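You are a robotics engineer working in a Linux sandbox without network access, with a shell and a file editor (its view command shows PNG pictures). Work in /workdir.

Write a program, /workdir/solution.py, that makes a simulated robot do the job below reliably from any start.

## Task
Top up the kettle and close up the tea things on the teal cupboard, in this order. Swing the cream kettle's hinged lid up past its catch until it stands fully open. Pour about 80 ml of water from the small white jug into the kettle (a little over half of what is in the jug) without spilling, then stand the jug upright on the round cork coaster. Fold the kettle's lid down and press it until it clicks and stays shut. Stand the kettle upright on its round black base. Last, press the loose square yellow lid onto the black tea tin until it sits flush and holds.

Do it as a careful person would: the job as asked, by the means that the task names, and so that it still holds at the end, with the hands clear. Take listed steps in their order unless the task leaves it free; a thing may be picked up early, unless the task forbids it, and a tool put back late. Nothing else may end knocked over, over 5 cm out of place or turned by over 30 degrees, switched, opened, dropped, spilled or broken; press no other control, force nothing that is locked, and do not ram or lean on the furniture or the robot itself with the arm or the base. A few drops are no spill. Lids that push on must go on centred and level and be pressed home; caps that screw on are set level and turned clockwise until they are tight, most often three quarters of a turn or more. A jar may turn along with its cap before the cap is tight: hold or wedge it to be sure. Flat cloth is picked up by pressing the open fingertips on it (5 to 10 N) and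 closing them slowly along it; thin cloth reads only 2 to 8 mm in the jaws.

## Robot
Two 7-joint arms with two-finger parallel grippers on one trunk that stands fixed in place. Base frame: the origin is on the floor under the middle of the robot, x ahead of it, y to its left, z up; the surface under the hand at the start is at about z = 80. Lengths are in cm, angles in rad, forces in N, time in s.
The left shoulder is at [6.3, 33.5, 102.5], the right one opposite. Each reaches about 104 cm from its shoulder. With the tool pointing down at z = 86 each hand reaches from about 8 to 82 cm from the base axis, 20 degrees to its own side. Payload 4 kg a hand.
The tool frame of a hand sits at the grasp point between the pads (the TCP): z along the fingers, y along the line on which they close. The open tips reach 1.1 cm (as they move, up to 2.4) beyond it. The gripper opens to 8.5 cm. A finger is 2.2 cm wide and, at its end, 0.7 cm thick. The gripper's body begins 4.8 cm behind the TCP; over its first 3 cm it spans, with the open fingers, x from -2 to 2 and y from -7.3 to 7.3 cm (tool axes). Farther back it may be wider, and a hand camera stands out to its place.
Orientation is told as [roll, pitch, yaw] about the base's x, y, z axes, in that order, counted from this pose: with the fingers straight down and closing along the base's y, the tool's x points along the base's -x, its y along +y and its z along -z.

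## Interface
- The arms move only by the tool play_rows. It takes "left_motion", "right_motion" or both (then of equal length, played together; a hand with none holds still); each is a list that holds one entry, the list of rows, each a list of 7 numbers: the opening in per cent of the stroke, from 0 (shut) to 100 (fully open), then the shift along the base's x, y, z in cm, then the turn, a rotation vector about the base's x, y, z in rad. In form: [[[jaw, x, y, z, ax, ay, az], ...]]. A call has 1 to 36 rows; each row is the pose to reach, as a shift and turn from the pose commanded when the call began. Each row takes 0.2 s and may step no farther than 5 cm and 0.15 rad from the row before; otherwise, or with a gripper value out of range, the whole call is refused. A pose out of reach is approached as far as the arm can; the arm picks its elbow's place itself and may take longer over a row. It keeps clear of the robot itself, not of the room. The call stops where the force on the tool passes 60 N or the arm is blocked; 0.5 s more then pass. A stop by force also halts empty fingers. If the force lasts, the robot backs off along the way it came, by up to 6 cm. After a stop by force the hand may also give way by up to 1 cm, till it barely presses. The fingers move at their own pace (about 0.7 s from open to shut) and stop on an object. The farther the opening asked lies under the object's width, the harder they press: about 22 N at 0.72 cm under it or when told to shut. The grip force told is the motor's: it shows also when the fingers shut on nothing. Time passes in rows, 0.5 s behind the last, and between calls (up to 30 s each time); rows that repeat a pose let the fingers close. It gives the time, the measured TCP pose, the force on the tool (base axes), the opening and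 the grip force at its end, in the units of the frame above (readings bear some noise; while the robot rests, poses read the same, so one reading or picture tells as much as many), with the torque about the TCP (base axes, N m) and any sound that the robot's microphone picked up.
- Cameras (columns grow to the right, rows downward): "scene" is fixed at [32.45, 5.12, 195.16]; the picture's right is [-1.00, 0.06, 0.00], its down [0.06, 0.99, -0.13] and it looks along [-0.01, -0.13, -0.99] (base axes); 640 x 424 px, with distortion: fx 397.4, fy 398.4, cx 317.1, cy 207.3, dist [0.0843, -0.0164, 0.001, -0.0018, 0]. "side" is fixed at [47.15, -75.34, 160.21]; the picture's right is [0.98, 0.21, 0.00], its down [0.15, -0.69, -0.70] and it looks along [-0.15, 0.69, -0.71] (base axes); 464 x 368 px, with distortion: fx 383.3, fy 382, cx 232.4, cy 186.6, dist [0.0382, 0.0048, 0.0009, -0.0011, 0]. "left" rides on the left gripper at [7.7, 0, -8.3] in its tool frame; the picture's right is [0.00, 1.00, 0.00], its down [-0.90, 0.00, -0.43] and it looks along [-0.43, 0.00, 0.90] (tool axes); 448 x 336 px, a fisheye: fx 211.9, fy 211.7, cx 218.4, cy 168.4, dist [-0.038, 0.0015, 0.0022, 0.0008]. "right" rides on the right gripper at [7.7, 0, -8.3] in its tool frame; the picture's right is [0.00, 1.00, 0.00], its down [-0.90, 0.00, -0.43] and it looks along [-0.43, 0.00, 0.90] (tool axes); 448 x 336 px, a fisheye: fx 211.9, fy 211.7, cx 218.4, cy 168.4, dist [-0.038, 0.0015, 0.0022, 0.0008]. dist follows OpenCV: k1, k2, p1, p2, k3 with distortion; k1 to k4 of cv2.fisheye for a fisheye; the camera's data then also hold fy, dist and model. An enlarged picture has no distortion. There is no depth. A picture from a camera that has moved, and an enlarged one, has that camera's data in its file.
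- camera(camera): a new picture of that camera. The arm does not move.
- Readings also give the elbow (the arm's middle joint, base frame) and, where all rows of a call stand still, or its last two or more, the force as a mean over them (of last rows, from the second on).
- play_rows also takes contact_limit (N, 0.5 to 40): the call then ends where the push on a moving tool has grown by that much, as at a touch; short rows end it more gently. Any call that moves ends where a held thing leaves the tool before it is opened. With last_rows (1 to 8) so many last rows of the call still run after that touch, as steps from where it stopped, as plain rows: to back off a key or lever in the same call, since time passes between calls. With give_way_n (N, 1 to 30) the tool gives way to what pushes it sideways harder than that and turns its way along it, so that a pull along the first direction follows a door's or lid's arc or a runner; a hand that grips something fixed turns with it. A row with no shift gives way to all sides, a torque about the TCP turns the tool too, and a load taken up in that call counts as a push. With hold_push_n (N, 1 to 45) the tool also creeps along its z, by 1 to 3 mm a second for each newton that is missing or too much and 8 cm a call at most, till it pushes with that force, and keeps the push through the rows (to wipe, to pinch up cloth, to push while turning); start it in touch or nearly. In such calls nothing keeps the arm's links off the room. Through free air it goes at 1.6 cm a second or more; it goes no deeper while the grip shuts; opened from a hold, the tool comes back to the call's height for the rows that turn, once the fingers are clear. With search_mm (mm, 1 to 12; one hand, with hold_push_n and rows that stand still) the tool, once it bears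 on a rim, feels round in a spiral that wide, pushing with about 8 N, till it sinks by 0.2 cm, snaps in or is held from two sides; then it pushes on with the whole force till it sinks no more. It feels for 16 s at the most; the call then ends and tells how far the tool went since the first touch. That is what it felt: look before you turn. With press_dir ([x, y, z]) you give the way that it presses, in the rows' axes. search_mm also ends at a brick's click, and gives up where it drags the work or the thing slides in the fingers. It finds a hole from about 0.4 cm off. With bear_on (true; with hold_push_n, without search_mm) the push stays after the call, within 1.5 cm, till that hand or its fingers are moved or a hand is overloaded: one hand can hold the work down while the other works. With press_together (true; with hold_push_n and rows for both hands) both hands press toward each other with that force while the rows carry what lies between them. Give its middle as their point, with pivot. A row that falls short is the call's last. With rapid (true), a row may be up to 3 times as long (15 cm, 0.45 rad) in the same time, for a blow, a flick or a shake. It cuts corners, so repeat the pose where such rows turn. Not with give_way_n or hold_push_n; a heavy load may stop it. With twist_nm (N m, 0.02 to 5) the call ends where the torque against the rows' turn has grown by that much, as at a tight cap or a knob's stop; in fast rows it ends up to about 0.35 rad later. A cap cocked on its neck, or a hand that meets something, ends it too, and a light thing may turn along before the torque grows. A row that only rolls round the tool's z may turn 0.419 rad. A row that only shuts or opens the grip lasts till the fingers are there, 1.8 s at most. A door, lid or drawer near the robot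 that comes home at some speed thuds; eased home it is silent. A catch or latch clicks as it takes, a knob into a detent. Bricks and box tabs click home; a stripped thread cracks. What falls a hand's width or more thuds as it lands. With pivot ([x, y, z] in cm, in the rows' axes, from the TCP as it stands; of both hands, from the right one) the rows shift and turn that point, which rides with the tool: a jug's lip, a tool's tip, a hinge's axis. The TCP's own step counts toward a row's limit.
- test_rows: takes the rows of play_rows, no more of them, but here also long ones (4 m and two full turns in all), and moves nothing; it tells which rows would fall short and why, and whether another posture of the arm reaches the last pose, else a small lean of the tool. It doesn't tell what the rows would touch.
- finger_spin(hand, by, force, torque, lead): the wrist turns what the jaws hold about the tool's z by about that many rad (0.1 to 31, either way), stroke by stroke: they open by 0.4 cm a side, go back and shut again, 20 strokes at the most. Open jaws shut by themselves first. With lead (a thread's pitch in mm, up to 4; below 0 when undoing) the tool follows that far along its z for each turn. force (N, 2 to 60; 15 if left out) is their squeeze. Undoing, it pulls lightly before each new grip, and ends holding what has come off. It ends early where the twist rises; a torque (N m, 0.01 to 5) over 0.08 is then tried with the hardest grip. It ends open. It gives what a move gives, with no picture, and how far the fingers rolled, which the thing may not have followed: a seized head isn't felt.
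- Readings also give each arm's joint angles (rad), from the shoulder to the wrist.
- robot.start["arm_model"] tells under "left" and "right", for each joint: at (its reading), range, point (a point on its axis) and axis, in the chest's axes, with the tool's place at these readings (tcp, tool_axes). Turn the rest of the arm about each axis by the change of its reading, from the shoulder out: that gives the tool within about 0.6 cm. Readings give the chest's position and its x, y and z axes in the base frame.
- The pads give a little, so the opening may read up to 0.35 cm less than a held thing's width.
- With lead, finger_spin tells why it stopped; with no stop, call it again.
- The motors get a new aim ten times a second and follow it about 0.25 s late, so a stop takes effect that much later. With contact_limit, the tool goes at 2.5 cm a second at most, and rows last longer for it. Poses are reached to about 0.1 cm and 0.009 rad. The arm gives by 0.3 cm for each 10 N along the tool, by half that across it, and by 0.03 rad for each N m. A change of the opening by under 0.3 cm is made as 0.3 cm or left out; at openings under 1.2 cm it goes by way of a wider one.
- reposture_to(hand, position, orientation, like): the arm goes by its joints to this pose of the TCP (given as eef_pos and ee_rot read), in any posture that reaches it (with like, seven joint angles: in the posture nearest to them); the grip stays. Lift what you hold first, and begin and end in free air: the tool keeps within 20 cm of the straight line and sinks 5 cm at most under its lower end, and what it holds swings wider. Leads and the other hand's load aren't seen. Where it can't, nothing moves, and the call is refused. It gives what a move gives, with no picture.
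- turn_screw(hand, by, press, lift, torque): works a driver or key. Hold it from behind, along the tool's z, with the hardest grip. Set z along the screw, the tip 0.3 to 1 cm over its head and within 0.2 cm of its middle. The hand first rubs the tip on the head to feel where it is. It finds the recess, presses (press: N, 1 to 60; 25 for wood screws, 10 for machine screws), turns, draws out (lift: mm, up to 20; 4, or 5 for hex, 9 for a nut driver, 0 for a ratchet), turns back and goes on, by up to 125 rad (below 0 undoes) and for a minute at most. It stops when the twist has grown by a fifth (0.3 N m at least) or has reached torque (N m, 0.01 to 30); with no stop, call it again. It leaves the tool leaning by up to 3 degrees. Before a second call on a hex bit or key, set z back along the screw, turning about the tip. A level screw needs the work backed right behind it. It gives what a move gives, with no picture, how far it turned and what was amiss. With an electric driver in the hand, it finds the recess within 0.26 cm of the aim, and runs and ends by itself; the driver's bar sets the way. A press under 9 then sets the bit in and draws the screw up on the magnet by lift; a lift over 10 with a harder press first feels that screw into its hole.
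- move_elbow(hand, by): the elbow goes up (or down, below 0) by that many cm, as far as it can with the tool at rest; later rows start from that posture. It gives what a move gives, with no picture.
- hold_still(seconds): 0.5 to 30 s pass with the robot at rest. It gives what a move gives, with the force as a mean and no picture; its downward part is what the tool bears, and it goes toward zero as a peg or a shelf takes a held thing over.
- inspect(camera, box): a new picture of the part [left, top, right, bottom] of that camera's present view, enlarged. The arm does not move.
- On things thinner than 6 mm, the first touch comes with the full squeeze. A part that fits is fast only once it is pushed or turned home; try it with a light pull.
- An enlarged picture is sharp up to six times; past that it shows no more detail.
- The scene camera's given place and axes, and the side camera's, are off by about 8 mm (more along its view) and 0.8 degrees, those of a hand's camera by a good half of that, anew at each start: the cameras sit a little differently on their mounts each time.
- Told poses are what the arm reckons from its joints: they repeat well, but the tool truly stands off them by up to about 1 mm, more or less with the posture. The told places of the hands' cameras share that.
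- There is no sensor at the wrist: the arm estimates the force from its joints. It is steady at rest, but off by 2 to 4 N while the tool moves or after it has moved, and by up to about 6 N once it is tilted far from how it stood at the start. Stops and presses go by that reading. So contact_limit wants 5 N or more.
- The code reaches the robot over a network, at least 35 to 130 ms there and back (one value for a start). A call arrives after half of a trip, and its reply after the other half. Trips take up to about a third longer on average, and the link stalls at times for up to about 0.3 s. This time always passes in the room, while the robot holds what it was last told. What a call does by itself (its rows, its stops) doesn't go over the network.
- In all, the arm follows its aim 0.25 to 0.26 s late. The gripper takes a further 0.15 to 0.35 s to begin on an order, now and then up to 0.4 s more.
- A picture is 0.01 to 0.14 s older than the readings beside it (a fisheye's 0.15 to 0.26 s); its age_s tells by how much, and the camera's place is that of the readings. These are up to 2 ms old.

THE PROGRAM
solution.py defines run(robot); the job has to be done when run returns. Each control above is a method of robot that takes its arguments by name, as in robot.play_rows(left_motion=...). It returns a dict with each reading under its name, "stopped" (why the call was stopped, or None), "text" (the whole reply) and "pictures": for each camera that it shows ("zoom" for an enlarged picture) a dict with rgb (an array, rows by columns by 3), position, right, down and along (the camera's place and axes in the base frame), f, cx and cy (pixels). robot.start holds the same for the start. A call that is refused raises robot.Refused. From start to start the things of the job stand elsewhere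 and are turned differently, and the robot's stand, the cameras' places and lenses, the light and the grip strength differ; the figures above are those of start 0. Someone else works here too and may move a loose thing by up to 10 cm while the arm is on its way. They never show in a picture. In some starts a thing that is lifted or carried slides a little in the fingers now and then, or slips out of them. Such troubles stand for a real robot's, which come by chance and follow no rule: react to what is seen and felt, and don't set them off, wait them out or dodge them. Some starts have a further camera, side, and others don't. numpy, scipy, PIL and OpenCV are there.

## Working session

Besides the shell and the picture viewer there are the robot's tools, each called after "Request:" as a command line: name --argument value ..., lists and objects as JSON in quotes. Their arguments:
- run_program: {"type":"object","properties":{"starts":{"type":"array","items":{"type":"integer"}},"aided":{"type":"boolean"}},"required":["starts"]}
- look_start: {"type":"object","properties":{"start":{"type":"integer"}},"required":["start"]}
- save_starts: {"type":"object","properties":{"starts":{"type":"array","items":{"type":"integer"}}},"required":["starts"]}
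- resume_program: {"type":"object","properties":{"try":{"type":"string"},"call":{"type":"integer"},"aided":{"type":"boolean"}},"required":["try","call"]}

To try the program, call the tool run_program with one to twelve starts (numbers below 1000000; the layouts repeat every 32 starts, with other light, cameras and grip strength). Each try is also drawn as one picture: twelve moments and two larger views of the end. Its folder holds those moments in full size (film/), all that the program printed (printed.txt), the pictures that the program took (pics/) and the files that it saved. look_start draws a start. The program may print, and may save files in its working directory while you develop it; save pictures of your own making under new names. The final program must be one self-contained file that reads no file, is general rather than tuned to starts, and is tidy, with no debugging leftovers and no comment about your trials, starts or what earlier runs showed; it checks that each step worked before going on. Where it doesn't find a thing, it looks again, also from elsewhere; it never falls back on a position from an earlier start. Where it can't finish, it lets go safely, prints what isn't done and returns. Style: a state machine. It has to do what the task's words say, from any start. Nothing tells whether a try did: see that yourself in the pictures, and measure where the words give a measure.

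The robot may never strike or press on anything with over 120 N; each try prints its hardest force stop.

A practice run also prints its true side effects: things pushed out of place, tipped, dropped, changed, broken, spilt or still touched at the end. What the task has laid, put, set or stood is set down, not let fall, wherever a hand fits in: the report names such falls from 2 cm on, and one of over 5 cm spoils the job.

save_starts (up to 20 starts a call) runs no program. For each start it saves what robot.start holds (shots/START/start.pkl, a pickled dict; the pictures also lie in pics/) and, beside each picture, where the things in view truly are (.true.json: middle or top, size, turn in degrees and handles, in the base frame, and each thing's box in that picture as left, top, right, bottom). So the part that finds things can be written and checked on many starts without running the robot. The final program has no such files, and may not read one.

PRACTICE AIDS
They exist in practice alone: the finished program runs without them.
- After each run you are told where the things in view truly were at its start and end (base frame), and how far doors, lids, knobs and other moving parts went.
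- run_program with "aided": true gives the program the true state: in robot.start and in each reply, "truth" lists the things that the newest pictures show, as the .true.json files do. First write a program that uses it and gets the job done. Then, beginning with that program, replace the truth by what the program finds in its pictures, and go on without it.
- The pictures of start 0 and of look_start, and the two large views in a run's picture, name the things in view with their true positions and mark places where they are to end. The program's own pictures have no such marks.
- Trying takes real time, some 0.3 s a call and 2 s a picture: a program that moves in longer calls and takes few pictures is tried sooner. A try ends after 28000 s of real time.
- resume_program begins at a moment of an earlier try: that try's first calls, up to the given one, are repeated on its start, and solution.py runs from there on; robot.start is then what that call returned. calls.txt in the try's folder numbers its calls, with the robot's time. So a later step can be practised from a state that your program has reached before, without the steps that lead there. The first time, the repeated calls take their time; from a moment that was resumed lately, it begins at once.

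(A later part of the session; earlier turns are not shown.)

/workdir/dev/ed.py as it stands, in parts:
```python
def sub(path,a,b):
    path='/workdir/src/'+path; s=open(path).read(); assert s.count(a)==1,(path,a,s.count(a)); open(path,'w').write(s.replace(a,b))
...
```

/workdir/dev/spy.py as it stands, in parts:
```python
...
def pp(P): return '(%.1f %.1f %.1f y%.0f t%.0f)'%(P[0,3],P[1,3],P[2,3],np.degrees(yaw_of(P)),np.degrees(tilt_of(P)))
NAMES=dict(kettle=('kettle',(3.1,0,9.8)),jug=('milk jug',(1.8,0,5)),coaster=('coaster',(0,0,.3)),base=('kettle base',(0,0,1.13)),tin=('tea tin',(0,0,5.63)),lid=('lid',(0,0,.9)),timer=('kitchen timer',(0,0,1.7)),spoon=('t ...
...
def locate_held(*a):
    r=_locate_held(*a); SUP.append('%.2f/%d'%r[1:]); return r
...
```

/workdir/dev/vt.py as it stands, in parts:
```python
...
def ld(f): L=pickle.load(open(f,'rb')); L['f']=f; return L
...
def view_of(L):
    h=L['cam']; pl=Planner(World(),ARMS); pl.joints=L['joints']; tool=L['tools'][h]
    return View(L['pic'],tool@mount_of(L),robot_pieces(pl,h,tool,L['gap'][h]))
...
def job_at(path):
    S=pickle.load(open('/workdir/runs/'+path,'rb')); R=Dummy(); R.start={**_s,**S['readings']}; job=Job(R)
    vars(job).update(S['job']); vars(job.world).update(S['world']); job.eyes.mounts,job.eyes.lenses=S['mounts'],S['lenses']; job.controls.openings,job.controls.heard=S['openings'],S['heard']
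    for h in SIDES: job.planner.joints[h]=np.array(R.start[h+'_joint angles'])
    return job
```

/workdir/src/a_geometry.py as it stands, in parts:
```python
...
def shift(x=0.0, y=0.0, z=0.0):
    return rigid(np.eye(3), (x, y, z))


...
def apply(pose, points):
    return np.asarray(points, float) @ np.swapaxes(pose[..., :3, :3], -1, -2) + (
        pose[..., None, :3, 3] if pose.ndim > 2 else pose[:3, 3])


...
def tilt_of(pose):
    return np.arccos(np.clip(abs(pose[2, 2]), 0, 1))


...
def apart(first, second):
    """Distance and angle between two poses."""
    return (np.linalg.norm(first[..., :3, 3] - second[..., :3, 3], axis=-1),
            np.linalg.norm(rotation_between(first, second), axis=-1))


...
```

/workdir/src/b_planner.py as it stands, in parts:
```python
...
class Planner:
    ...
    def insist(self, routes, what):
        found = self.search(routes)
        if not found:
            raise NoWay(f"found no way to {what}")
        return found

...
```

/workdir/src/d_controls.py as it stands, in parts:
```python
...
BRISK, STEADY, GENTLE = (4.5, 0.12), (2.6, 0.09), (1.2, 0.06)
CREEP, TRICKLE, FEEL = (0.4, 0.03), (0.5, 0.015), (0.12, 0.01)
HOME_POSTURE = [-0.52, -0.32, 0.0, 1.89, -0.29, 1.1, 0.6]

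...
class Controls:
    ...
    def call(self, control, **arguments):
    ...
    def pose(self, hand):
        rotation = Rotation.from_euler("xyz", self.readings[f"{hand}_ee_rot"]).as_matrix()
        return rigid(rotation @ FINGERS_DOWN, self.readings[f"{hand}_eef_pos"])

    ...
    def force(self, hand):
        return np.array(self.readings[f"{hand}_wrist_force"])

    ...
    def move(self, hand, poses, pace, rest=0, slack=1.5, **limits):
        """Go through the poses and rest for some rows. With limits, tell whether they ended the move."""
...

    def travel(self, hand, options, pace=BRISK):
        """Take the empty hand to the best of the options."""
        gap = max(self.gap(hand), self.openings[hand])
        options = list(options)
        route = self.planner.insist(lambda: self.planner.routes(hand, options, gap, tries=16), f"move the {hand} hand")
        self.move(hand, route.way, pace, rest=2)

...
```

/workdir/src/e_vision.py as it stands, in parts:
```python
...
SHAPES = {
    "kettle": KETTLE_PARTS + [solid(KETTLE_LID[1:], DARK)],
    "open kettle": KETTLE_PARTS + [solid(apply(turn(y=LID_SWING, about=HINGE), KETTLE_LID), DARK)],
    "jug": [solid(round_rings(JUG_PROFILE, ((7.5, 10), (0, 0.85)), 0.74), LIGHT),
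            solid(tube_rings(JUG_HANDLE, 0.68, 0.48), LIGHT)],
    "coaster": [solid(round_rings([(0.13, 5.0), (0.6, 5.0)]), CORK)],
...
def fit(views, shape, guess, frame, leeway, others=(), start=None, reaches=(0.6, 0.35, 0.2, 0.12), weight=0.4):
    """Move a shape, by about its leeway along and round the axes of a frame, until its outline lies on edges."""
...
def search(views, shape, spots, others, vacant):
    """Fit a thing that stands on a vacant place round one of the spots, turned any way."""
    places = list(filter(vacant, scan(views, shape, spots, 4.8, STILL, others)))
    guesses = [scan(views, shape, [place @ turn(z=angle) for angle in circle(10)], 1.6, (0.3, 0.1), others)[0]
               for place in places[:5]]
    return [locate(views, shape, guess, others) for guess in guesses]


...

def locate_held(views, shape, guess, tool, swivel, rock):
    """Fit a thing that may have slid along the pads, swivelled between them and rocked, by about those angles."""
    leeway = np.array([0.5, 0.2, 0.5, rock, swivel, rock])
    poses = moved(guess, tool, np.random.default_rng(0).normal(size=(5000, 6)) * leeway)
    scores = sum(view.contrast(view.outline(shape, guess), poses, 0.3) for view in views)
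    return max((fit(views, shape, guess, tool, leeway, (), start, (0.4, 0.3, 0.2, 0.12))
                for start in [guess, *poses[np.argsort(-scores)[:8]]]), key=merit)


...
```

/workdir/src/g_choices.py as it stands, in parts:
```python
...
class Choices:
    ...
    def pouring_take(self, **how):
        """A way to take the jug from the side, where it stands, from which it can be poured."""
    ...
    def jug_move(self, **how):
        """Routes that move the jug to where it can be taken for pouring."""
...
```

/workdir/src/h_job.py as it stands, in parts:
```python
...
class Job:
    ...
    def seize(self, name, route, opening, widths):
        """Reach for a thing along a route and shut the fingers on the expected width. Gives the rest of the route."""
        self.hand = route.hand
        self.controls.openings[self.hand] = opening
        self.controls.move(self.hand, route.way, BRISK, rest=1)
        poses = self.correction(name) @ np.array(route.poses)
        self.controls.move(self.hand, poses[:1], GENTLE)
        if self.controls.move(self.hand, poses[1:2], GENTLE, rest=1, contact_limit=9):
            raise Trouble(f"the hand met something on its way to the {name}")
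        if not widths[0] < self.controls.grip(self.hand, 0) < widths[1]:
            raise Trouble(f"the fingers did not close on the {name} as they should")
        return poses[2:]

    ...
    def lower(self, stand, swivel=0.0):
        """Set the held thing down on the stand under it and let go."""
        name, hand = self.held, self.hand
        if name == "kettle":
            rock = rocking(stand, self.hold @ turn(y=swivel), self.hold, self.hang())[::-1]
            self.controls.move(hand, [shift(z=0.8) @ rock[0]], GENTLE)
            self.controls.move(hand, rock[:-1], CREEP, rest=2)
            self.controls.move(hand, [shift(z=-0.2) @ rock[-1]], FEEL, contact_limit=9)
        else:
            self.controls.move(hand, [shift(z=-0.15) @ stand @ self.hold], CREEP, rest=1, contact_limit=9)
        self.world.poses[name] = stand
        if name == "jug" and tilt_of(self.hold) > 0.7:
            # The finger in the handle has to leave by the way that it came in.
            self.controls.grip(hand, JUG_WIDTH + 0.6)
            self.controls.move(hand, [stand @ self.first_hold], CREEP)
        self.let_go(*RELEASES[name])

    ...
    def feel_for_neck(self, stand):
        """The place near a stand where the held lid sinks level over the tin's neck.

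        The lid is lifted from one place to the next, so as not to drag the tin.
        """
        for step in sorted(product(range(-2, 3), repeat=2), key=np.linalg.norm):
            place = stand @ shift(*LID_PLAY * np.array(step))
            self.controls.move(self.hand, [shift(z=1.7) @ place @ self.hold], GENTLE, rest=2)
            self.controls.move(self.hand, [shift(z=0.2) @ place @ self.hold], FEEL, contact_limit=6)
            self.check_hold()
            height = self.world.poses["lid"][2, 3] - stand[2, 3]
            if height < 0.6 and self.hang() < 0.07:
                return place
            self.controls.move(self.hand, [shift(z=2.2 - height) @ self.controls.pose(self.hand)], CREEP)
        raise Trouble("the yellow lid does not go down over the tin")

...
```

Request:
resume_program --try "041_start165" --call 209

```text
start 165: the program ran to its end; ended at 473 s after 21 calls; force stops 0; side effects: tea tin/cap is still touched; picture: runs/043_start165/film.png
truly, at the start (base frame, cm): kettle lid middle [53.4, -9.7, 99.9], turned to -0.0 degrees (shut 0.0, open 82.0); milk jug middle [29.9, 2.3, 85.0], turned -100.0 degrees; kettle middle [50.6, -9.6, 89.8], turned 180.0 degrees; coaster middle [33.2, 24.5, 80.3], turned 106.0 degrees; electric kettle base top [35.8, -39.0, 81.7], turned 22.0 degrees; tea tin middle [61.3, 9.1, 85.6], turned -19.0 degrees; kettle switch middle [48.2, 0.1, 82.2], turned to -0.0 degrees (shut 0.0, open 14.0); lid middle [46.0, 27.0, 80.9], turned 0.0 degrees; kettle base middle [35.8, -39.0, 81.1], turned -68.0 degrees
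truly, at the end (base frame, cm): kettle lid middle [36.1, -39.2, 101.5], turned to -0.0 degrees (shut 0.0, open 82.0); milk jug middle [34.9, 24.0, 85.6], turned -17.0 degrees; kettle middle [35.3, -41.9, 91.4], turned -105.0 degrees; coaster middle [33.2, 24.5, 80.3], turned 106.0 degrees; electric kettle base top [35.8, -39.0, 81.7], turned 22.0 degrees; tea tin middle [61.3, 9.1, 85.6], turned -19.0 degrees; lid middle [61.3, 8.7, 94.2], turned -109.0 degrees; dial middle [57.0, 38.0, 84.8], turned to 0.0 degrees (shut 0.0, open 355.0); kitchen timer middle [57.0, 38.0, 81.7], turned -90.0 degrees; kettle plug middle [66.8, -46.0, 98.0], turned -90.0 degrees; kettle cord middle [55.6, -40.6, 86.7]; kettle switch middle [25.3, -41.7, 83.8], turned to 0.0 degrees (shut 0.0, open 14.0); kettle base middle [35.8, -39.0, 81.1], turned -68.0 degrees; teaspoon middle [35.0, 37.0, 80.7], turned 10.0 degrees
truly, parts that move: kettle lid turns from 0 (shut) to 82 (open) degrees: -0 at the start, -0 to 82 on the way, -0 at the end; kettle switch turns from 0 (shut) to 14 (open) degrees: -0 at the start, -0 to -0 on the way, 0 at the end; dial turns from 0 (shut) to 355 (open) degrees: 0 at the start, 0 to 0 on the way, 0 at the end; left tea cupboard door turns from 0 (shut) to 108 (open) degrees: 0 at the start, 0 to 0 on the way, 0 at the end
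start [61.21  8.51 94.38] [0.3 1.  0.6] [ 0.01 -0.13  0.08] 
[0.25, 0.878, -0.677, 1.012, 0.717, 1.471, 1.054] [37.29, 25.7, 129.73]
dz 1.0 {} [61.23  8.44 95.44] [0.7 0.1 0.4] [ 0.13 -0.02  0.09] 
dz -0.3 {} [61.19  8.58 95.1 ] [-1.9  1.8  3.2] [ 0.16 -0.11  0.27] 
dz -0.3 {} [61.26  8.45 94.91] [-2.   0.2  2.7] [ 0.19 -0.14  0.13] 
dz -0.3 {} [61.21  8.51 94.47] [1.  0.1 2.3] [0.2  0.15 0.23] 
dz -0.3 {} [61.22  8.51 94.2 ] [0.5 0.  1.6] [0.33 0.17 0.13] 
dz 0.3 {} [61.23  8.52 94.48] [ 0.7 -0.2 -0.1] [0.27 0.15 0.07] 
dz 0.3 {} [61.22  8.54 94.74] [ 1.3 -0.5 -0.3] [0.35 0.2  0.1 ] 
dz 0.3 {} [61.22  8.54 95.1 ] [ 1.7 -0.4 -0.5] [0.28 0.08 0.08] 
dz 0.3 {} [61.23  8.55 95.37] [ 1.1  0.  -0.4] [0.18 0.09 0.05] 
dz -0.5 {} [61.23  8.46 94.93] [-0.8 -0.7  1.7] [ 0.2  -0.04  0.09] 
dz -1.0 {'contact_limit': 6} [61.23  8.48 94.46] [ 0.8 -1.  -0.1] [0.29 0.14 0.21] stopped in row 6 (left hand): the force 
time_s: 458.3
dz 0.9 {} [61.22  8.55 95.41] [ 0.3 -0.3 -0.5] [0.18 0.12 0.17] 
dz -0.5 {} [61.23  8.51 94.98] [ 0.9 -0.4  0.3] [0.18 0.36 0.14] 
dz -1.0 {'contact_limit': 6} [61.23  8.5  94.73] [-0.1  0.  -0.5] [0.15 0.24 0.23] stopped in row 4 (left hand): the force 
time_s: 462.4
dz 0.6 {} [61.22  8.53 95.4 ] [-1.5  0.3 -1. ] [ 0.12 -0.07  0.19] 
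dz -0.5 {} [61.24  8.52 94.99] [0.3 0.1 0.5] [ 0.06 -0.03  0.11] 
dz -1.0 {'contact_limit': 8} [61.22  8.51 94.49] [ 0.4 -0.1  0.5] [ 0.17 -0.05  0.21] stopped in row 6 (left hand): the force 
time_s: 466.8
dz 0.9 {} [61.22  8.52 95.5 ] [-0.3 -0.6  0.4] [ 0.2  -0.13  0.14] 
dz -0.5 {} [61.22  8.52 94.95] [-2.7 -0.6  1.6] [ 0.26 -0.11  0.03] 
dz -1.0 {'contact_limit': 10} [61.22  8.51 93.91] [0.9 0.2 0.4] [ 0.22 -0.04  0.23] 
time_s: 472.1
dz 1.5 {} [61.21  8.54 95.43] [ 0.6 -0.6  0.8] [ 0.25  0.05 -0.05]
```

```bash
cd /workdir; python - <<'E'
import glob,re
for d in sorted(glob.glob('runs/0[34]*_start*')):
    if int(d[5:8])<34: continue
    try: L=open(d+'/log.txt').read().split('\n')
    except: continue
    st=None; out=[]; W=[]; flag=False
    for l in L:
        m=re.match(r'(\w+) call',l)
        if m: st=m.group(1)
        if 'water' in l: W.append(l.split()[-1])
        if 'held_jug' in l and st in('take_jug','pour'):
            g=re.search(r't(\d+)\) moved ([\d.]+)/(\d+) gap ([\d.]+) s([\d.]+).*err \[(.*)\] y\S+ true tilt (\d+)',l)
            if g:
                e=max(abs(float(x)) for x in g.group(6).split())
                out.append('%s mv%s/%s g%s s%s t%s/%s e%.1f'%(st[0],g.group(2),g.group(3),g.group(4),g.group(5),g.group(1),g.group(7),e))
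                flag|=float(g.group(2))>.35 or abs(int(g.group(1))-int(g.group(7)))>1 or e>.35
    if flag: print(d[5:],' '.join(W),'|',' ; '.join(out))
    else: print(d[5:],' '.join(W),end=' || ')
E
```

```text
034_start82  || 035_start100 140 56 || 035_start101 139 57 || 035_start102 140 58 || 035_start103 141 57 | t mv0.1/1 g7.08 s0.98 t1/1 e0.1 ; p mv0.2/1 g7.08 s0.95 t2/0 e0.1 ; p mv0.1/0 g7.08 s0.96 t1/1 e0.1
035_start105 140 57 || 035_start107 138 56 || 035_start96 140 55 | t mv0.1/0 g7.03 s0.88 t0/0 e0.1 ; p mv0.0/0 g7.03 s0.93 t0/1 e0.1 ; p mv0.7/3 g6.83 s0.93 t4/4 e0.1
035_start97 140 57 || 036_start109 141 57 | t mv0.2/1 g7.12 s0.98 t0/0 e0.1 ; p mv0.2/2 g7.12 s0.76 t1/1 e0.2 ; p mv0.4/3 g7.12 s0.79 t2/2 e0.3
036_start110 140 57 || 036_start111 140 59 || 036_start113 140 60 || 036_start115 138 57 || 036_start116 140 60 || 036_start117 139 58 || 036_start118 139 58 || 036_start119 140 || 037_start119  || 038_start110 140 58 || 038_start119 140 59 || 038_start120 142 178 57 || 038_start121 153 76 74 | t mv0.2/1 g7.10 s0.93 t1/1 e0.3 ; p mv0.0/0 g7.10 s0.70 t0/0 e0.4 ; p mv0.8/4 g6.88 s0.78 t4/4 e0.4 ; p mv0.0/0 g6.88 s0.75 t0/0 e0.4 ; p mv0.0/0 g6.88 s0.76 t0/0 e0.4
038_start122 139 57 || 038_start123 140 60 60 || 038_start124 140 59 || 038_start125 140 64 || 038_start126 139 57 | t mv0.2/2 g7.08 s0.93 t2/1 e0.1 ; p mv0.0/0 g7.08 s0.95 t0/2 e0.1 ; p mv0.0/0 g7.08 s0.95 t1/2 e0.1
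038_start127 139 57 || 039_start104 141 59 || 039_start106 140 58 || 039_start112 140 61 || 039_start114 140 57 56 || 039_start121 139 55 || 039_start99 140 60 || 040_start128 140 57 | t mv0.1/0 g7.15 s0.97 t0/0 e0.1 ; t mv0.1/1 g7.04 s0.94 t1/0 e0.1 ; p mv0.9/5 g6.75 s0.88 t6/5 e0.1 ; p mv0.0/0 g6.75 s0.91 t0/0 e0.1
040_start129 141 57 || 040_start130 None 139 57 || 040_start132 140 57 || 040_start133 138 58 || 040_start134 None 140 46 41 59 | t mv0.1/1 g7.12 s0.83 t1/1 e0.1 ; p mv0.0/0 g7.12 s0.96 t0/0 e0.1 ; p mv0.6/3 g6.96 s0.97 t3/3 e0.1
042_start165 139 59 || 042_start169 141 43 | t mv0.1/1 g7.20 s1.00 t1/0 e0.1 ; p mv0.7/4 g6.72 s0.50 t4/10 e0.6 ; p mv0.7/6 g6.72 s0.61 t6/8 e0.2 ; t mv0.1/0 g7.17 s0.98 t0/0 e0.1 ; p mv0.1/2 g7.17 s0.63 t1/0 e0.1 ; p mv0.1/1 g7.17 s0.61 t1/1 e0.1
```

```bash
cd /workdir; cat src/c_options.py src/e_water.py
```

```text
# ----------------------------------------------------------------------------- ways of doing each step

HINGE, KNOB, KNOB_TOP, LID_SWING = (6.1, 0, 19.9), (-1.35, 0, 22.25), 22.75, np.radians(82)
KETTLE_TOE, KETTLE_HANG, KETTLE_LIFT = (-7.3, 0, 0), np.radians(33), 3.5
JUG_LIP, POUR_END = (-3.95, 0, 10), np.radians(80)
STAND_OFF = 9.0


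def backed(pose, distance=STAND_OFF):
    return pose @ shift(z=-distance)


def knob_pose(swing, camera_side, leans, sideways):
    """The tool on the knob of the lid at that angle, in the kettle's frame."""
    part = swing / LID_SWING
    lean = (leans[0] + part * (leans[1] - leans[0]), sideways * (0.35 + 0.65 * part))
    return tool_at(apply(turn(y=swing, about=HINGE), KNOB), camera_side, lean, beyond=1.55 + 0.3 * abs(sideways))


def swing_options(kettle, opening):
    """Take the knob, swing the lid along its arc and draw back."""
    angles = np.linspace(0, LID_SWING, 13)[::1 if opening else -1]
    for side, first, last, sideways in product((0, np.pi), (-0.25, 0, 0.25), (-0.2, 0, 0.25, 0.5), (0, -0.25, 0.25)):
        arc = [kettle @ knob_pose(angle, side, (first, last), sideways) for angle in angles]
        yield Option([backed(arc[0], 5)] + arc + [backed(arc[-1], 5)], 2 * abs(first) + abs(last) + 6 * abs(sideways))


def press_options(point):
    """Press down on a point with the tips of the shut fingers."""
    for side, (size, toward) in product(circle(12), [(0, 0)] + list(product((0.15, 0.3), circle(6)))):
        touch = tool_at(point, side, size * np.array([np.cos(toward), np.sin(toward)]), beyond=2.4)
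        yield Option([shift(z=3) @ touch, touch], 5 * size)


def put_options(hold, stands, lift):
    """Lower a held thing onto one of the stands and draw the hand back. hold is the tool in the thing's frame."""
    for stand, cost in stands:
        yield Option([shift(z=lift) @ stand @ hold, stand @ hold, backed(stand @ hold, 6)], cost, (stand, 0))


def take_options(stands, holds, lift):
    """Reach for a thing by one of the holds and lift it."""
    for (stand, extra), (hold, cost) in product(stands, holds):
        pose = stand @ hold
        yield Option([backed(pose), pose, shift(z=lift) @ pose], cost + extra, (stand, hold))


# From above round the neck, to move the upright jug.
JUG_TOP_HOLDS = [(turn(z=side + off) @ tool_at((0, 0, 8.8), 0, (lean, 0)), 4 * abs(lean) + abs(off))
                 for side in (0, np.pi) for off in (0, -0.5, 0.5) for lean in (0, -0.2, 0.2, -0.4, 0.4)]
# From the side with one finger through the handle: the jug cannot swivel between the pads as it pours.
JUG_SIDE_HOLDS = [(tool_at((0, 0, 6.15), -side * np.pi / 2, (0, side * lean)), cost)
                  for side in (-1, 1) for lean, cost in ((1.0, 0), (1.15, 0.1), (1.3, 0.3), (0.88, 0.8))]
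KETTLE_HOLDS = [(tool_at((8.3, 0, 18.3 if abs(lean) < 0.3 else 18.7), side, (lean, 0)), 2 * abs(lean - 0.25))
                for side in (0, np.pi) for lean in (0.25, 0.5, 0.75, 0, -0.2, -0.4)]
LID_HOLDS = [(turn(z=side) @ tool_at((0, 0, 1.45 + 1.1 * abs(lean)), 0, (lean, 0)), 3 * abs(lean))
             for side in circle(4) for lean in (0, -0.2, 0.2, -0.4, 0.4)]


def pouring_jug(mouth, tilt, height):
    """The jug at that tilt, its lip over the kettle's mouth, which is a pose with x toward the jug."""
    back = np.interp(tilt, (0, 0.45, 0.8, 1.1), (5.0, 3.5, 2.5, 2.0))
    rise = max(height, np.interp(tilt, (0, 0.45, 0.8, 1.1), (12.5, 10.0, 6.5, 4.0)))
    return mouth @ shift(back, 0, rise) @ turn(y=-tilt) @ shift(*-np.array(JUG_LIP))


def pour_options(kettle, hold, heights=(4.0, 5.5, 7.0)):
    for side, off, height in product(circle(24), (0.5, 2.0), heights):
        mouth = kettle @ shift(-off, 0, 19.7) @ turn(z=side)
        tilts = np.linspace(0, POUR_END, 9)
        poses = [pouring_jug(mouth, tilt, height) @ hold for tilt in np.r_[tilts, tilts[-2::-1]]]
        yield Option(poses, 0.6 * (height - 4.0) + 0.5 * off, (mouth, height))


def rocking(kettle, hold, hanging=None, hang=KETTLE_HANG, drag=0.0, swing=0.0):
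    """The tool while it rocks the kettle over its toe to the angle at which it hangs, dragging and swinging it.

    A kettle that leans is righted on the way, and its handle may swivel between the pads from hold to hanging.
    """
    righted = standing(*kettle[:2, 3], yaw_of(kettle), kettle[2, 3])
    return [blend(kettle, righted, part) @ turn(z=swing * max(0, 1.2 * part - 0.2), about=KETTLE_TOE)
            @ shift(drag * part) @ turn(y=-part * hang, about=KETTLE_TOE)
            @ (hold if hanging is None else blend(hold, hanging, part))
            for part in np.linspace(0, 1, 7)]


def kettle_take_options(kettle):
    """Take the kettle by its handle, rock it over and lift it. On the bare top it may be dragged and swung too."""
    drags, swings = ((0, 5, 10), (0, -0.5, 0.5)) if kettle[2, 3] < TABLE + 0.5 else ((0,), (0,))
    for (hold, cost), drag, swing in product(KETTLE_HOLDS, drags, swings):
        rock = rocking(kettle, hold, drag=drag, swing=swing)
        poses = [backed(rock[0], 6)] + rock + [shift(z=KETTLE_LIFT) @ rock[-1]]
        yield Option(poses, cost + 0.1 * abs(drag - 5) + 2 * abs(swing), (kettle, hold))


def kettle_put_options(hold, hang, stands):
    """Lower the hanging kettle onto its toe and rock it down."""
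    for (stand, cost), swivel in product(stands, (0, -0.25, 0.25)):
        rock = rocking(stand, hold @ turn(y=swivel), hold, hang)[::-1]
        poses = [shift(z=TABLE + KETTLE_LIFT - stand[2, 3]) @ rock[0]] + rock + [backed(rock[-1], 4)]
        yield Option(poses, cost + 12 * abs(swivel), (stand, swivel))


def sliding(start, goal, long_way, lead):
    """The kettle's poses as it slides from start to goal. With lead, it turns earlier or later than it moves."""
    angle = yaw_of(goal @ inverse(start))
    angle -= long_way * np.sign(angle) * 2 * np.pi
    parts = np.linspace(0, 1, 13)
    moved, turned = (np.clip(parts * (1 + abs(lead)) - max(0, sign * lead), 0, 1) for sign in (1, -1))
    return np.array([shift(*move * (goal[:3, 3] - start[:3, 3])) @ start @ turn(z=part * angle)
                     for move, part in zip(moved, turned)])


def look_options(point, distance, slants):
    """Have a point in front of the camera and clear of the fingers, seen at one of the slants from straight above."""
    for (slant, cost), toward, side in product(slants, circle(8), circle(8)):
        if slant or not toward:
            sight = tool_at(point, side, slant * np.array([np.cos(toward), np.sin(toward)]))
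            for off in (0.0, 0.2):
                yield Option([sight @ shift(z=-distance) @ turn(y=off) @ shift(-7.7, 0, 8.4)], cost + off)


def overview_options(hand, outward):
    """High over the cupboard, the camera on the far side and looking down."""
    for x, camera in product((38, 34), (0, -0.4, 0.4)):
        yield Option([tool_at((x, SIDES[hand] * outward, 116), camera, (-0.55, 0))], abs(camera) + (38 - x) / 8)


# ----------------------------------------------------------------------------- the water in the jug

JUG_WALL, JUG_FLOOR, JUG_SILL, MENISCUS = 0.38, 0.5, (-3.12, 10.0), 0.27


def inner_radius(height):
    return np.interp(height, *np.transpose(JUG_PROFILE)) - JUG_WALL


def volume_under(point, tilt):
    """The ml that the tilted jug holds under the level plane through a point (x, z) of it."""
    heights = np.linspace(JUG_FLOOR, 10, 400)
    radii = inner_radius(heights)
    edge = np.clip((point[0] + (point[1] - heights) / np.tan(max(tilt, 1e-6))) / radii, -1, 1)
    return (radii ** 2 * (np.arccos(-edge) + edge * np.sqrt(1 - edge ** 2))).mean() * (10 - JUG_FLOOR)


def tilt_that_keeps(volume):
    tilts = np.linspace(np.pi / 2, 0.5, 60)
    return np.interp(volume, [volume_under(JUG_SILL, tilt) for tilt in tilts], tilts)


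def water_seen(view, jug, least, most):
    """The ml in the upright jug, from where its far wall turns from warm white to bluish. None if that is not seen."""
    eye = apply(inverse(jug), view.eye)
    levels = np.arange(1.2, 8.0, 0.025)
    volumes = np.array([volume_under((0, level - MENISCUS), 0) for level in levels])
    heights, sides = np.meshgrid(levels, np.arctan2(-eye[1], -eye[0]) + np.linspace(-0.7, 0.7, 60))
    wall = np.dstack([inner_radius(heights) * np.cos(sides), inner_radius(heights) * np.sin(sides), heights])
    at_rim = wall + (eye - wall) * (JUG_SILL[1] - wall[..., 2:]) / (eye[2] - wall[..., 2:])
    seen = np.linalg.norm(at_rim[..., :2], axis=-1) < inner_radius(JUG_SILL[1]) - 0.2
    warmth = view.colours(view.project(apply(jug, wall))) @ (1, -0.5, -0.5)
    rise = (gaussian_filter1d(warmth, 4, order=1) * seen).sum(axis=0) / (seen.sum(axis=0) + 10)
    likely = (least < volumes) & (volumes < most)
    lines, _ = find_peaks(rise[likely], height=max(0.0013, 0.6 * rise[likely].max()))
    return volumes[likely][lines[0]] if len(lines) else None
```

```bash
cd /workdir; cat > /tmp/t.py <<'E'
exec(open('/workdir/dev/vt.py').read())
for f in ['042_start169/pic031_held_jug.pkl','042_start169/pic032_held_jug.pkl','042_start169/pic045_held_jug.pkl']+[g[5:] for g in sorted(glob.glob('runs/040_start128/pic*held_jug.pkl'))[:6]]:
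    L=ld('runs/'+f); v=view_of(L); tool=L['tools'][L['cam']]; g=L['guess']; T=L['truth']['milk jug']
    out=[]
    for k in range(3):
        r=locate_held([v],SHAPES['jug'],g,tool,.1,.1); out.append('mv%.1f t%.0f s%.2f/%d e%s'%(apart(g,r.pose)[0],np.degrees(tilt_of(r.pose)),r.support,r.count,apply(r.pose,(1.8,0,5))-T['centre'])); g=r.pose
    print(f[-22:-4],'true t',T['tilt'],' | '.join(out))
E
python /tmp/t.py
cat > /tmp/t2.py <<'E'
exec(open('/workdir/dev/vt.py').read())
job=job_at('042_start169/state057.pkl'); P=job.planner; C=job.choices
for h in SIDES: P.joints[h]=np.array(HOME_POSTURE)
for tight in (.4,.6):
  for e in (1,2,3):
    t=time.time(); r=[P.search(lambda: C.pouring_take(tight=tight),[e]) for _ in range(3)]; print('take',tight,e,[x and (x.hand,round(x.cost,1)) for x in r],'%.1fs'%((time.time()-t)/3),flush=True)
t=time.time(); r=[P.search(lambda: C.jug_move(tight=.9),[1]) for _ in range(2)]; print('move',[x and pp(x[1].detail[0]) for x in r],'%.1fs'%((time.time()-t)/2))
E
timeout 400 python /tmp/t2.py
```

```text
69/pic031_held_jug true t 10 mv0.7 t4 s0.50/65 e[0.2  0.17 0.6 ] | mv0.7 t9 s0.66/65 e[0.12 0.08 0.12] | mv0.1 t10 s0.71/69 e[0.11 0.05 0.07]
69/pic032_held_jug true t 8 mv0.7 t6 s0.61/69 e[0.13 0.06 0.17] | mv0.2 t8 s0.69/73 e[0.12 0.01 0.1 ] | mv0.0 t8 s0.69/74 e[ 0.12 -0.01  0.09]
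69/pic045_held_jug true t 7 mv1.0 t7 s0.96/56 e[ 0.16 -0.05  0.1 ] | mv0.0 t7 s0.96/55 e[ 0.16 -0.05  0.09] | mv0.0 t7 s0.96/54 e[ 0.16 -0.05  0.09]
28/pic011_held_jug true t 0 mv0.6 t2 s0.40/62 e[ 0.21 -0.01  1.86] | mv1.6 t4 s0.75/55 e[0.14 0.07 0.48] | mv0.4 t1 s0.97/51 e[0.05 0.09 0.05]
28/pic012_held_jug true t 1 mv1.6 t6 s0.82/51 e[ 0.07 -0.19  0.57] | mv0.3 t4 s0.89/56 e[ 0.03 -0.11  0.26] | mv0.2 t2 s0.93/56 e[ 0.05 -0.05  0.01]
28/pic020_held_jug true t 0 mv0.1 t0 s0.94/51 e[ 0.09 -0.05 -0.11] | mv0.0 t0 s0.94/52 e[ 0.09 -0.05 -0.11] | mv0.0 t0 s0.94/52 e[ 0.08 -0.05 -0.11]
28/pic021_held_jug true t 2 mv0.6 t2 s0.95/65 e[-0.06 -0.08 -0.04] | mv0.0 t3 s0.97/65 e[-0.06 -0.03 -0.05] | mv0.0 t3 s0.95/65 e[-0.06 -0.03 -0.05]
28/pic028_held_jug true t 0 mv0.1 t0 s0.97/51 e[-0.02  0.07  0.02] | mv0.0 t0 s0.97/52 e[-0.02  0.07  0.03] | mv0.0 t0 s0.97/52 e[-0.02  0.07  0.02]
28/pic037_held_jug true t 0 mv0.1 t1 s0.94/71 e[0.03 0.06 0.02] | mv0.0 t1 s0.94/70 e[0.03 0.06 0.02] | mv0.0 t0 s0.94/70 e[0.03 0.06 0.02]
take 0.4 1 [None, ('left', np.float64(8.6)), ('left', np.float64(8.6))] 0.5s
take 0.4 2 [None, None, ('left', np.float64(9.3))] 0.6s
take 0.4 3 [('left', np.float64(8.3)), ('left', np.float64(8.4)), ('left', np.float64(8.6))] 1.9s
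take 0.6 1 [None, None, None] 0.1s
take 0.6 2 [None, ('left', np.float64(8.2)), None] 0.4s
take 0.6 3 [('left', np.float64(9.1)), None, ('left', np.float64(7.6))] 1.2s
move ['(49.4 5.0 80.0 y180 t0)', '(41.9 2.9 80.0 y150 t0)'] 9.1s
```

```bash
cd /workdir; python - <<'E'
import glob,re,collections
C=collections.Counter()
for d in sorted(glob.glob('runs/0[34]*_start*')):
    if int(d[5:8])<35: continue
    try: T=open(d+'/log.txt').read()
    except: continue
    for st,body in re.findall(r'^(\w+) call[^\n]*\n((?: [^\n]*\n)*)',T,re.M):
        for s,seat,thing in(('set_lid','tin','lid'),('set_jug','coaster','jug'),('move_kettle','base','kettle')):
            if st==s and 'held_'+thing in body:
                hand=re.search(r'(\w) held_'+thing,body[::1].split('\n',1)[-1] if thing=='kettle' else body)
                m=re.search(r'(\w) correction_'+seat+r'.*? s([\d.]+)/(\d+)',body)
                C[seat,'none' if not m else ('zero' if m.group(3)=='0' else 'own' if hand and m.group(1)==hand.group(1) else 'other')]+=1
        if st=='set_lid': C['lidlooks',body.count('held_lid')]+=1
print(sorted(C.items(),key=str))
E
grep -h -A1 "held_lid" runs/03[5689]*/log.txt | grep -B1 confirm_lid | grep -oE "(held|confirm)_lid \([^)]*\)|err \[.*\]" | paste - - | awk '{print $1,$4,$NF}' | sort | uniq -c | sort -k2,2 -k1,1nr | head -30
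```

```text
[(('base', 'none'), 1), (('base', 'other'), 39), (('base', 'own'), 1), (('coaster', 'none'), 15), (('coaster', 'other'), 26), (('coaster', 'own'), 4), (('lidlooks', 0), 17), (('lidlooks', 1), 2), (('lidlooks', 10), 1), (('lidlooks', 27), 3), (('lidlooks', 3), 30), (('lidlooks', 4), 2), (('lidlooks', 5), 1), (('lidlooks', 6), 3), (('lidlooks', 7), 1), (('lidlooks', 9), 1), (('tin', 'none'), 1), (('tin', 'other'), 25), (('tin', 'own'), 17), (('tin', 'zero'), 1)]
      6 confirm_lid 90.0 0.13]
      4 confirm_lid 90.0 0.14]
      3 confirm_lid 90.0 ]
      3 confirm_lid 90.1 0.15]
      3 confirm_lid 90.1 0.16]
      3 confirm_lid 90.1 0.17]
      2 confirm_lid 90.0 0.15]
      2 confirm_lid 90.1 0.18]
      1 confirm_lid 89.9 -0.03]
      1 confirm_lid 90.1 ]
      4 held_lid 90.3 0.01]
      4 held_lid 90.4 0.06]
      2 held_lid 90.3 -0.01]
      2 held_lid 90.3 -0.04]
      2 held_lid 90.3 ]
      1 held_lid 90.2 0.03]
      1 held_lid 90.2 0.05]
      1 held_lid 90.3 -0.02]
      1 held_lid 90.3 -0.05]
      1 held_lid 90.3 -0.06]
      1 held_lid 90.3 -0.12]
      1 held_lid 90.3 0.03]
      1 held_lid 90.3 0.04]
      1 held_lid 90.3 0.06]
      1 held_lid 90.3 0.07]
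      1 held_lid 90.3 0.11]
      1 held_lid 90.4 -0.02]
      1 held_lid 90.4 0.05]
      1 held_lid 90.4 0.08]
```

```bash
cd /workdir; for d in runs/03[5-9]_* runs/040*; do [ -f $d/log.txt ] && n=$(grep -c held_lid $d/log.txt) && [ $n -gt 5 ] && { echo "$d $n"; grep -E "held_lid|_tin" $d/log.txt | head -9 | cut -c1-130; }; done 2>/dev/null | head -90
```

```text
runs/036_start109 6
   042 l study_tin (60.9 23.8 80.0 y9 t0) s1.00/64 err [ 0.12 -0.1   0.03] y0 true tilt 0
   044 l held_lid (46.1 26.9 82.9 y90 t1) moved 0.0/1 gap 8.15 s0.98/66 err [ 0.04 -0.07  0.04] y0 true tilt 1
   045 l correction_tin (60.8 23.8 80.0 y10 t0) s0.83/20 err [ 0.03 -0.11  0.03] y1 true tilt 0
   046 l held_lid (61.0 23.9 92.5 y9 t0) moved 0.6/0 gap 8.15 s0.98/63 err [ 0.12 -0.03  0.08] y0 true tilt 2
   047 l held_lid (60.9 23.8 91.3 y9 t2) moved 0.0/2 gap 8.15 s0.97/63 err [0.2  0.06 0.  ] y0 true tilt 1
   048 l held_lid (60.7 23.8 91.2 y10 t0) moved 0.0/0 gap 8.15 s0.98/64 err [ 0.14 -0.    0.04] y1 true tilt 2
   049 l held_lid (60.9 23.7 91.3 y10 t2) moved 0.0/2 gap 8.15 s0.97/62 err [0.18 0.04 0.04] y1 true tilt 0
   050 l held_lid (60.7 24.0 90.3 y9 t0) moved 0.0/0 gap 8.15 s0.97/64 err [0.14 0.06 0.01] y0 true tilt 2
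runs/036_start113 6
   039 l study_tin (56.8 11.6 80.0 y101 t0) s1.00/64 err [-0.03 -0.05  0.03] y-0 true tilt 0
   041 l held_lid (46.0 32.0 83.0 y89 t1) moved 0.0/1 gap 8.15 s0.97/64 err [-0.01 -0.03  0.01] y-1 true tilt 1
   042 r correction_tin (56.8 11.6 80.0 y101 t0) s1.00/24 err [-0.03 -0.05  0.03] y-0 true tilt 0
   043 l held_lid (56.8 11.7 93.0 y11 t1) moved 0.1/1 gap 8.15 s0.98/64 err [-0.03  0.1  -0.05] y-0 true tilt 0
   044 l held_lid (56.8 11.5 91.1 y11 t3) moved 0.1/3 gap 8.15 s0.97/63 err [-0.03 -0.04 -0.04] y-1 true tilt 3
   045 l held_lid (56.7 11.6 91.1 y11 t1) moved 0.0/1 gap 8.15 s0.97/66 err [-0.03 -0.04 -0.05] y-0 true tilt 0
   046 l held_lid (56.8 11.4 91.3 y11 t0) moved 0.0/0 gap 8.15 s0.98/66 err [-0.02 -0.01 -0.14] y0 true tilt 1
   047 l held_lid (56.7 11.7 90.3 y11 t0) moved 0.0/0 gap 8.15 s0.98/65 err [-0.11  0.01 -0.06] y0 true tilt 1
runs/038_start110 9
   035 l study_tin (62.9 19.0 80.0 y75 t0) s1.00/64 err [0.04 0.04 0.03] y-0 true tilt 0
   037 l held_lid (46.0 27.0 83.0 y180 t0) moved 0.1/0 gap 8.16 s0.95/66 err [-0.   -0.02  0.06] y-0 true tilt 1
   038 l correction_tin (62.8 19.1 80.0 y74 t0) s0.80/20 err [-0.05  0.06  0.03] y-1 true tilt 0
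   039 l held_lid (63.0 19.0 92.5 y75 t1) moved 0.6/0 gap 8.16 s0.94/63 err [0.04 0.   0.01] y-0 true tilt 2
   040 l held_lid (62.9 19.0 91.1 y74 t3) moved 0.0/3 gap 8.16 s0.98/61 err [-0.04 -0.02 -0.02] y-1 true tilt 4
   041 l held_lid (62.7 18.9 91.2 y75 t0) moved 0.0/0 gap 8.16 s0.98/64 err [-0.07  0.03 -0.08] y-0 true tilt 0
   042 l held_lid (63.0 19.0 91.2 y74 t1) moved 0.0/1 gap 8.16 s0.98/61 err [-0.02  0.01  0.01] y-1 true tilt 0
   043 l held_lid (62.7 19.1 91.3 y74 t0) moved 0.0/0 gap 8.16 s0.98/61 err [-0.04  0.02 -0.04] y-1 true tilt 0
   044 l held_lid (62.9 19.2 91.3 y74 t0) moved 0.0/0 gap 8.16 s0.98/62 err [-0.03  0.03 -0.02] y-1 true tilt 1
runs/038_start121 81
   048 l study_tin (62.4 18.5 80.0 y162 t0) s0.61/64 err [0.   0.1  0.03] y0 true tilt 0
   050 l held_lid (46.2 26.8 83.4 y90 t1) moved 0.6/1 gap 8.18 s0.99/67 err [ 0.05 -0.18  0.55] y1 true tilt 0
   051 l correction_tin (62.6 18.5 80.0 y162 t0) s1.00/17 err [0.17 0.07 0.03] y0 true tilt 0
   052 l held_lid (62.4 18.6 93.1 y-18 t0) moved 0.0/0 gap 8.18 s0.97/68 err [-0.08  0.06  0.53] y0 true tilt 0
   053 l held_lid (62.5 18.5 91.8 y-18 t1) moved 0.0/1 gap 8.18 s0.97/66 err [-0.14  0.05  0.52] y0 true tilt 0
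   054 l held_lid (62.5 18.5 91.8 y-18 t1) moved 0.0/1 gap 8.18 s0.97/67 err [-0.12  0.04  0.54] y0 true tilt 0
   055 l held_lid (62.5 18.4 91.3 y-18 t11) moved 0.0/11 gap 8.18 s0.98/70 err [-0.02  0.06  0.52] y0 true tilt 9
   056 l held_lid (62.6 18.6 91.8 y-18 t2) moved 0.0/2 gap 8.18 s0.97/70 err [-0.07  0.06  0.48] y0 true tilt 0
   057 l held_lid (62.7 18.5 91.7 y-18 t2) moved 0.0/2 gap 8.18 s0.97/69 err [-0.14  0.04  0.45] y0 true tilt 0
runs/039_start106 6
   038 l study_tin (47.7 2.8 80.0 y22 t0) s1.00/64 err [ 0.06 -0.12  0.03] y-0 true tilt 0
   040 l held_lid (46.1 22.0 82.9 y-0 t0) moved 0.0/0 gap 8.16 s1.00/66 err [ 0.04 -0.02  0.01] y-0 true tilt 0
   041 r correction_tin (47.7 2.8 80.0 y22 t0) s1.00/31 err [ 0.06 -0.12  0.03] y-0 true tilt 0
   042 l held_lid (47.6 2.8 93.1 y22 t1) moved 0.0/0 gap 8.16 s0.98/64 err [ 0.06 -0.03 -0.  ] y0 true tilt 0
   043 l held_lid (47.7 2.8 91.2 y22 t4) moved 0.1/4 gap 8.16 s0.98/66 err [ 0.02 -0.08 -0.  ] y-0 true tilt 5
   044 l held_lid (47.6 2.7 91.3 y22 t1) moved 0.0/0 gap 8.16 s0.97/65 err [ 0.04 -0.01  0.03] y-0 true tilt 0
   045 l held_lid (47.7 2.7 90.8 y22 t8) moved 0.1/8 gap 8.16 s0.98/67 err [-0.01 -0.05  0.07] y0 true tilt 10
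   046 l held_lid (47.6 2.9 90.4 y22 t2) moved 0.0/1 gap 8.16 s0.96/65 err [-0.01 -0.08  0.06] y0 true tilt 3
runs/039_start114 7
   049 l study_tin (52.8 37.4 80.0 y93 t0) s0.98/64 err [0.05 0.03 0.03] y-0 true tilt 0
   051 l held_lid (51.0 27.0 82.9 y90 t2) moved 0.1/2 gap 8.16 s1.00/66 err [0.03 0.06 0.04] y-0 true tilt 0
   052 l correction_tin (52.8 37.3 80.0 y93 t0) s0.90/20 err [ 0.04 -0.05  0.03] y0 true tilt 0
   053 l held_lid (52.9 37.5 93.0 y93 t0) moved 0.1/0 gap 8.16 s1.00/67 err [-0.    0.12  0.02] y0 true tilt 1
   054 l held_lid (52.9 37.4 91.2 y93 t0) moved 0.0/0 gap 8.16 s0.99/67 err [-0.    0.18 -0.02] y0 true tilt 2
   055 l held_lid (52.9 37.2 91.2 y93 t0) moved 0.0/0 gap 8.16 s1.00/67 err [-0.04  0.11  0.01] y0 true tilt 2
   056 l held_lid (53.0 37.4 91.3 y93 t0) moved 0.0/0 gap 8.16 s1.00/67 err [ 0.02  0.08 -0.05] y-0 true tilt 1
   057 l held_lid (52.8 37.4 91.1 y93 t1) moved 0.0/1 gap 8.16 s1.00/66 err [-0.05  0.16  0.04] y0 true tilt 3
   058 l held_lid (52.8 37.5 90.3 y93 t0) moved 0.0/0 gap 8.16 s1.00/65 err [-0.    0.07  0.01] y-0 true tilt 1
runs/040_start132 15
   075 l study_tin (58.0 16.4 80.0 y34 t0) s0.20/64 err [-1.42 -0.51  0.03] y-20 true tilt 0 !!
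   081 l study_tin (59.5 16.8 80.0 y144 t0) s1.00/64 err [ 0.13 -0.11  0.03] y-0 true tilt 0
   083 l held_lid (46.1 22.0 82.9 y-0 t0) moved 0.0/0 gap 8.16 s0.91/64 err [ 0.05 -0.13 -0.  ] y-0 true tilt 0
   084 r correction_tin (56.7 10.0 80.0 y143 t0) s0.00/0 err [-2.7  -6.93  0.03] y-1 true tilt 0 !!
   090 l study_tin (59.7 16.8 80.0 y144 t0) s1.00/64 err [ 0.29 -0.13  0.03] y-0 true tilt 0
   092 l held_lid (46.2 22.0 83.0 y-0 t0) moved 0.1/0 gap 8.16 s0.98/66 err [ 0.09 -0.15  0.03] y-0 true tilt 0
   093 r correction_tin (59.7 16.8 80.0 y144 t0) s0.81/23 err [ 0.29 -0.13  0.03] y-0 true tilt 0
   094 l held_lid (59.6 16.8 93.1 y-36 t1) moved 0.1/0 gap 8.16 s0.98/66 err [-0.   -0.14  0.12] y-0 true tilt 0
   095 l held_lid (59.8 16.9 91.4 y-36 t2) moved 0.1/2 gap 8.16 s1.00/67 err [ 0.11 -0.03  0.05] y-0 true tilt 0
```

```bash
cd /workdir; cat dev/ed.py; cat > /tmp/e.py <<'E'
exec(open('/workdir/dev/ed.py').read())
sub('src/d_controls.py','''    def travel(self, hand''','''    def touch(self, hand, pose, pace, limit, near):
        """Go toward a pose until something is touched near it. Gives the force limit that this took.

        The force estimate is unsteady in some postures, so an early touch has to recur at higher limits.
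        """
        while (self.move(hand, [pose], pace, rest=1, contact_limit=limit)
               and apart(self.pose(hand), pose)[0] > near and limit < FIRMEST_TOUCH):
            limit += 3
        return limit

    def travel(self, hand''')
sub('src/d_controls.py','''HOME_POSTURE = ''','''FIRMEST_TOUCH = 12
HOME_POSTURE = ''')
sub('src/h_job.py','''        if self.controls.move(self.hand, poses[1:2], GENTLE, rest=1, contact_limit=9):
''','''        self.controls.touch(self.hand, poses[1], GENTLE, 9, near=0.5)
        if apart(self.controls.pose(self.hand), poses[1])[0] > 0.5:
''')
sub('src/h_job.py','''            self.controls.move(hand, [shift(z=-0.15) @ stand @ self.hold], CREEP, rest=1, contact_limit=9)
''','''            self.controls.touch(hand, shift(z=-0.15) @ stand @ self.hold, CREEP, 9, near=0.6)
''')
sub('src/h_job.py','''        for step in sorted(product(range(-2, 3), repeat=2), key=np.linalg.norm):
''','''        limit = 6
        for step in sorted(product(range(-2, 3), repeat=2), key=np.linalg.norm):
''')
sub('src/h_job.py','''[shift(z=1.7) @ place @ self.hold], GENTLE, rest=2)
            self.controls.move(self.hand, [shift(z=0.2) @ place @ self.hold], FEEL, contact_limit=6)
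''','''[shift(z=2.2) @ place @ self.hold], GENTLE, rest=2)
            limit = self.controls.touch(self.hand, shift(z=0.2) @ place @ self.hold, FEEL, limit, near=1.35)
''')
sub('src/b_planner.py','''        found = self.search(routes)
''','''        found = self.search(routes, (1, 2, 3, 3, 3))
''')
sub('src/e_vision.py','''def locate_held(views, shape, guess, tool, swivel, rock):
    """Fit a thing that may have slid along the pads, swivelled between them and rocked, by about those angles."""
''','''def locate_held(views, shape, guess, tool, swivel, rock, passes=3):
    """Fit a thing that may have slid along the pads, swivelled between them and rocked, by about those angles.

    One that has slid far is followed in further passes.
    """
''')
sub('src/e_vision.py','''    return max((fit(views, shape, guess, tool, leeway, (), start, (0.4, 0.3, 0.2, 0.12))
                for start in [guess, *poses[np.argsort(-scores)[:8]]]), key=merit)
''','''    found = max((fit(views, shape, guess, tool, leeway, (), start, (0.4, 0.3, 0.2, 0.12))
                 for start in [guess, *poses[np.argsort(-scores)[:8]]]), key=merit)
    if passes > 1 and apart(found.pose, guess)[0] > 0.4:
        further = locate_held(views, shape, found.pose, tool, swivel, rock, passes - 1)
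        if further.support > found.support + 0.04:
            return further
    return found
''')
E
python /tmp/e.py; grep -n "def force" -B1 -A2 src/d_controls.py; grep -n "\.force(" src/*.py
cat > /tmp/t.py <<'E'
exec(open('/workdir/dev/vt.py').read())
PLAY_={"kettle": (0.22, 0.015), "jug": (0.1, 0.1), "lid": (0.1, 0.015)}
n=0
for name in('kettle','jug','lid'):
  for f in sorted(glob.glob('/workdir/runs/03[689]_*/pic*held_%s.pkl'%name)+glob.glob('/workdir/runs/04[02]_*/pic*held_%s.pkl'%name)):
    if '038_start121' in f: continue
    L=ld(f); T=L['truth'].get(NAMES[name][0]); g=L['guess']
    hand=min(SIDES,key=lambda h:np.linalg.norm(L['tools'][h][:3,3]-g[:3,3]))
    if name=='kettle' and hand==L['cam']: continue
    if name!='kettle':
        d=np.linalg.norm(apply(g,NAMES[name][1])-T['centre'])
        if d<.45: continue
    v=view_of(L); tool=L['tools'][hand]
    a=locate_held([v],SHAPES[name],g,tool,*PLAY_[name],1); b=locate_held([v],SHAPES[name],g,tool,*PLAY_[name]); n+=1
    if a.support!=b.support: print(f[14:-4],'true t',T['tilt'],' | '.join('t%.0f s%.2f/%d e%s'%(np.degrees(tilt_of(r.pose)),r.support,r.count,apply(r.pose,NAMES[name][1])-T['centre']) for r in(a,b)),flush=True)
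print(n)
E
timeout 550 python /tmp/t.py
```

```text
def sub(path,a,b):
    path='/workdir/src/'+path; s=open(path).read(); assert s.count(a)==1,(path,a,s.count(a)); open(path,'w').write(s.replace(a,b))
def between(path,a,b,new):
    path='/workdir/src/'+path; s=open(path).read(); i=s.index(a); j=s.index(b,i) if b else len(s); open(path,'w').write(s[:i]+new+s[j:])
39-
40:    def force(self, hand):
41-        return np.array(self.readings[f"{hand}_wrist_force"])
42-Traceback (most recent call last):
  File "/tmp/e.py", line 2, in <module>
    sub('src/d_controls.py','''    def travel(self, hand''','''    def touch(self, hand, pose, pace, limit, near):
    ~~~^^^^^^^^^^^^^^^^^^^^^^^^^^^^^^^^^^^^^^^^^^^^^^^^^^^^^^^^^^^^^^^^^^^^^^^^^^^^^^^^^^^^^^^^^^^^^^^^^^^^^^^^^^^
            """Go toward a pose until something is touched near it. Gives the force limit that this took.
            ^^^^^^^^^^^^^^^^^^^^^^^^^^^^^^^^^^^^^^^^^^^^^^^^^^^^^^^^^^^^^^^^^^^^^^^^^^^^^^^^^^^^^^^^^^^^^
    ...<7 lines>...
    
    
        def travel(self, hand''')
        ^^^^^^^^^^^^^^^^^^^^^^^^^
  File "<string>", line 2, in sub
FileNotFoundError: [Errno 2] No such file or directory: '/workdir/src/src/d_controls.py'
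Traceback (most recent call last):
  File "/tmp/t.py", line 14, in <module>
    a=locate_held([v],SHAPES[name],g,tool,*PLAY_[name],1); b=locate_held([v],SHAPES[name],g,tool,*PLAY_[name]); n+=1
TypeError: locate_held() takes 6 positional arguments but 7 were given
```

```bash
cd /workdir; sed -i "s#sub('src/#sub('#" /tmp/e.py; cat >> /tmp/e.py <<'E'
sub('d_controls.py','''    def force(self, hand):
        return np.array(self.readings[f"{hand}_wrist_force"])

''','')
E
python /tmp/e.py; timeout 550 python /tmp/t.py
```

```text
040_start128/pic011_held_jug true t 0 t2 s0.40/62 e[ 0.21 -0.01  1.86] | t1 s0.97/51 e[0.05 0.09 0.05]
040_start128/pic012_held_jug true t 1 t6 s0.82/51 e[ 0.07 -0.19  0.57] | t4 s0.89/56 e[ 0.03 -0.11  0.26]
042_start169/pic031_held_jug true t 10 t4 s0.50/65 e[0.2  0.17 0.6 ] | t10 s0.71/69 e[0.11 0.05 0.07]
042_start169/pic032_held_jug true t 8 t6 s0.61/69 e[0.13 0.06 0.17] | t8 s0.69/73 e[0.12 0.01 0.1 ]
54
```

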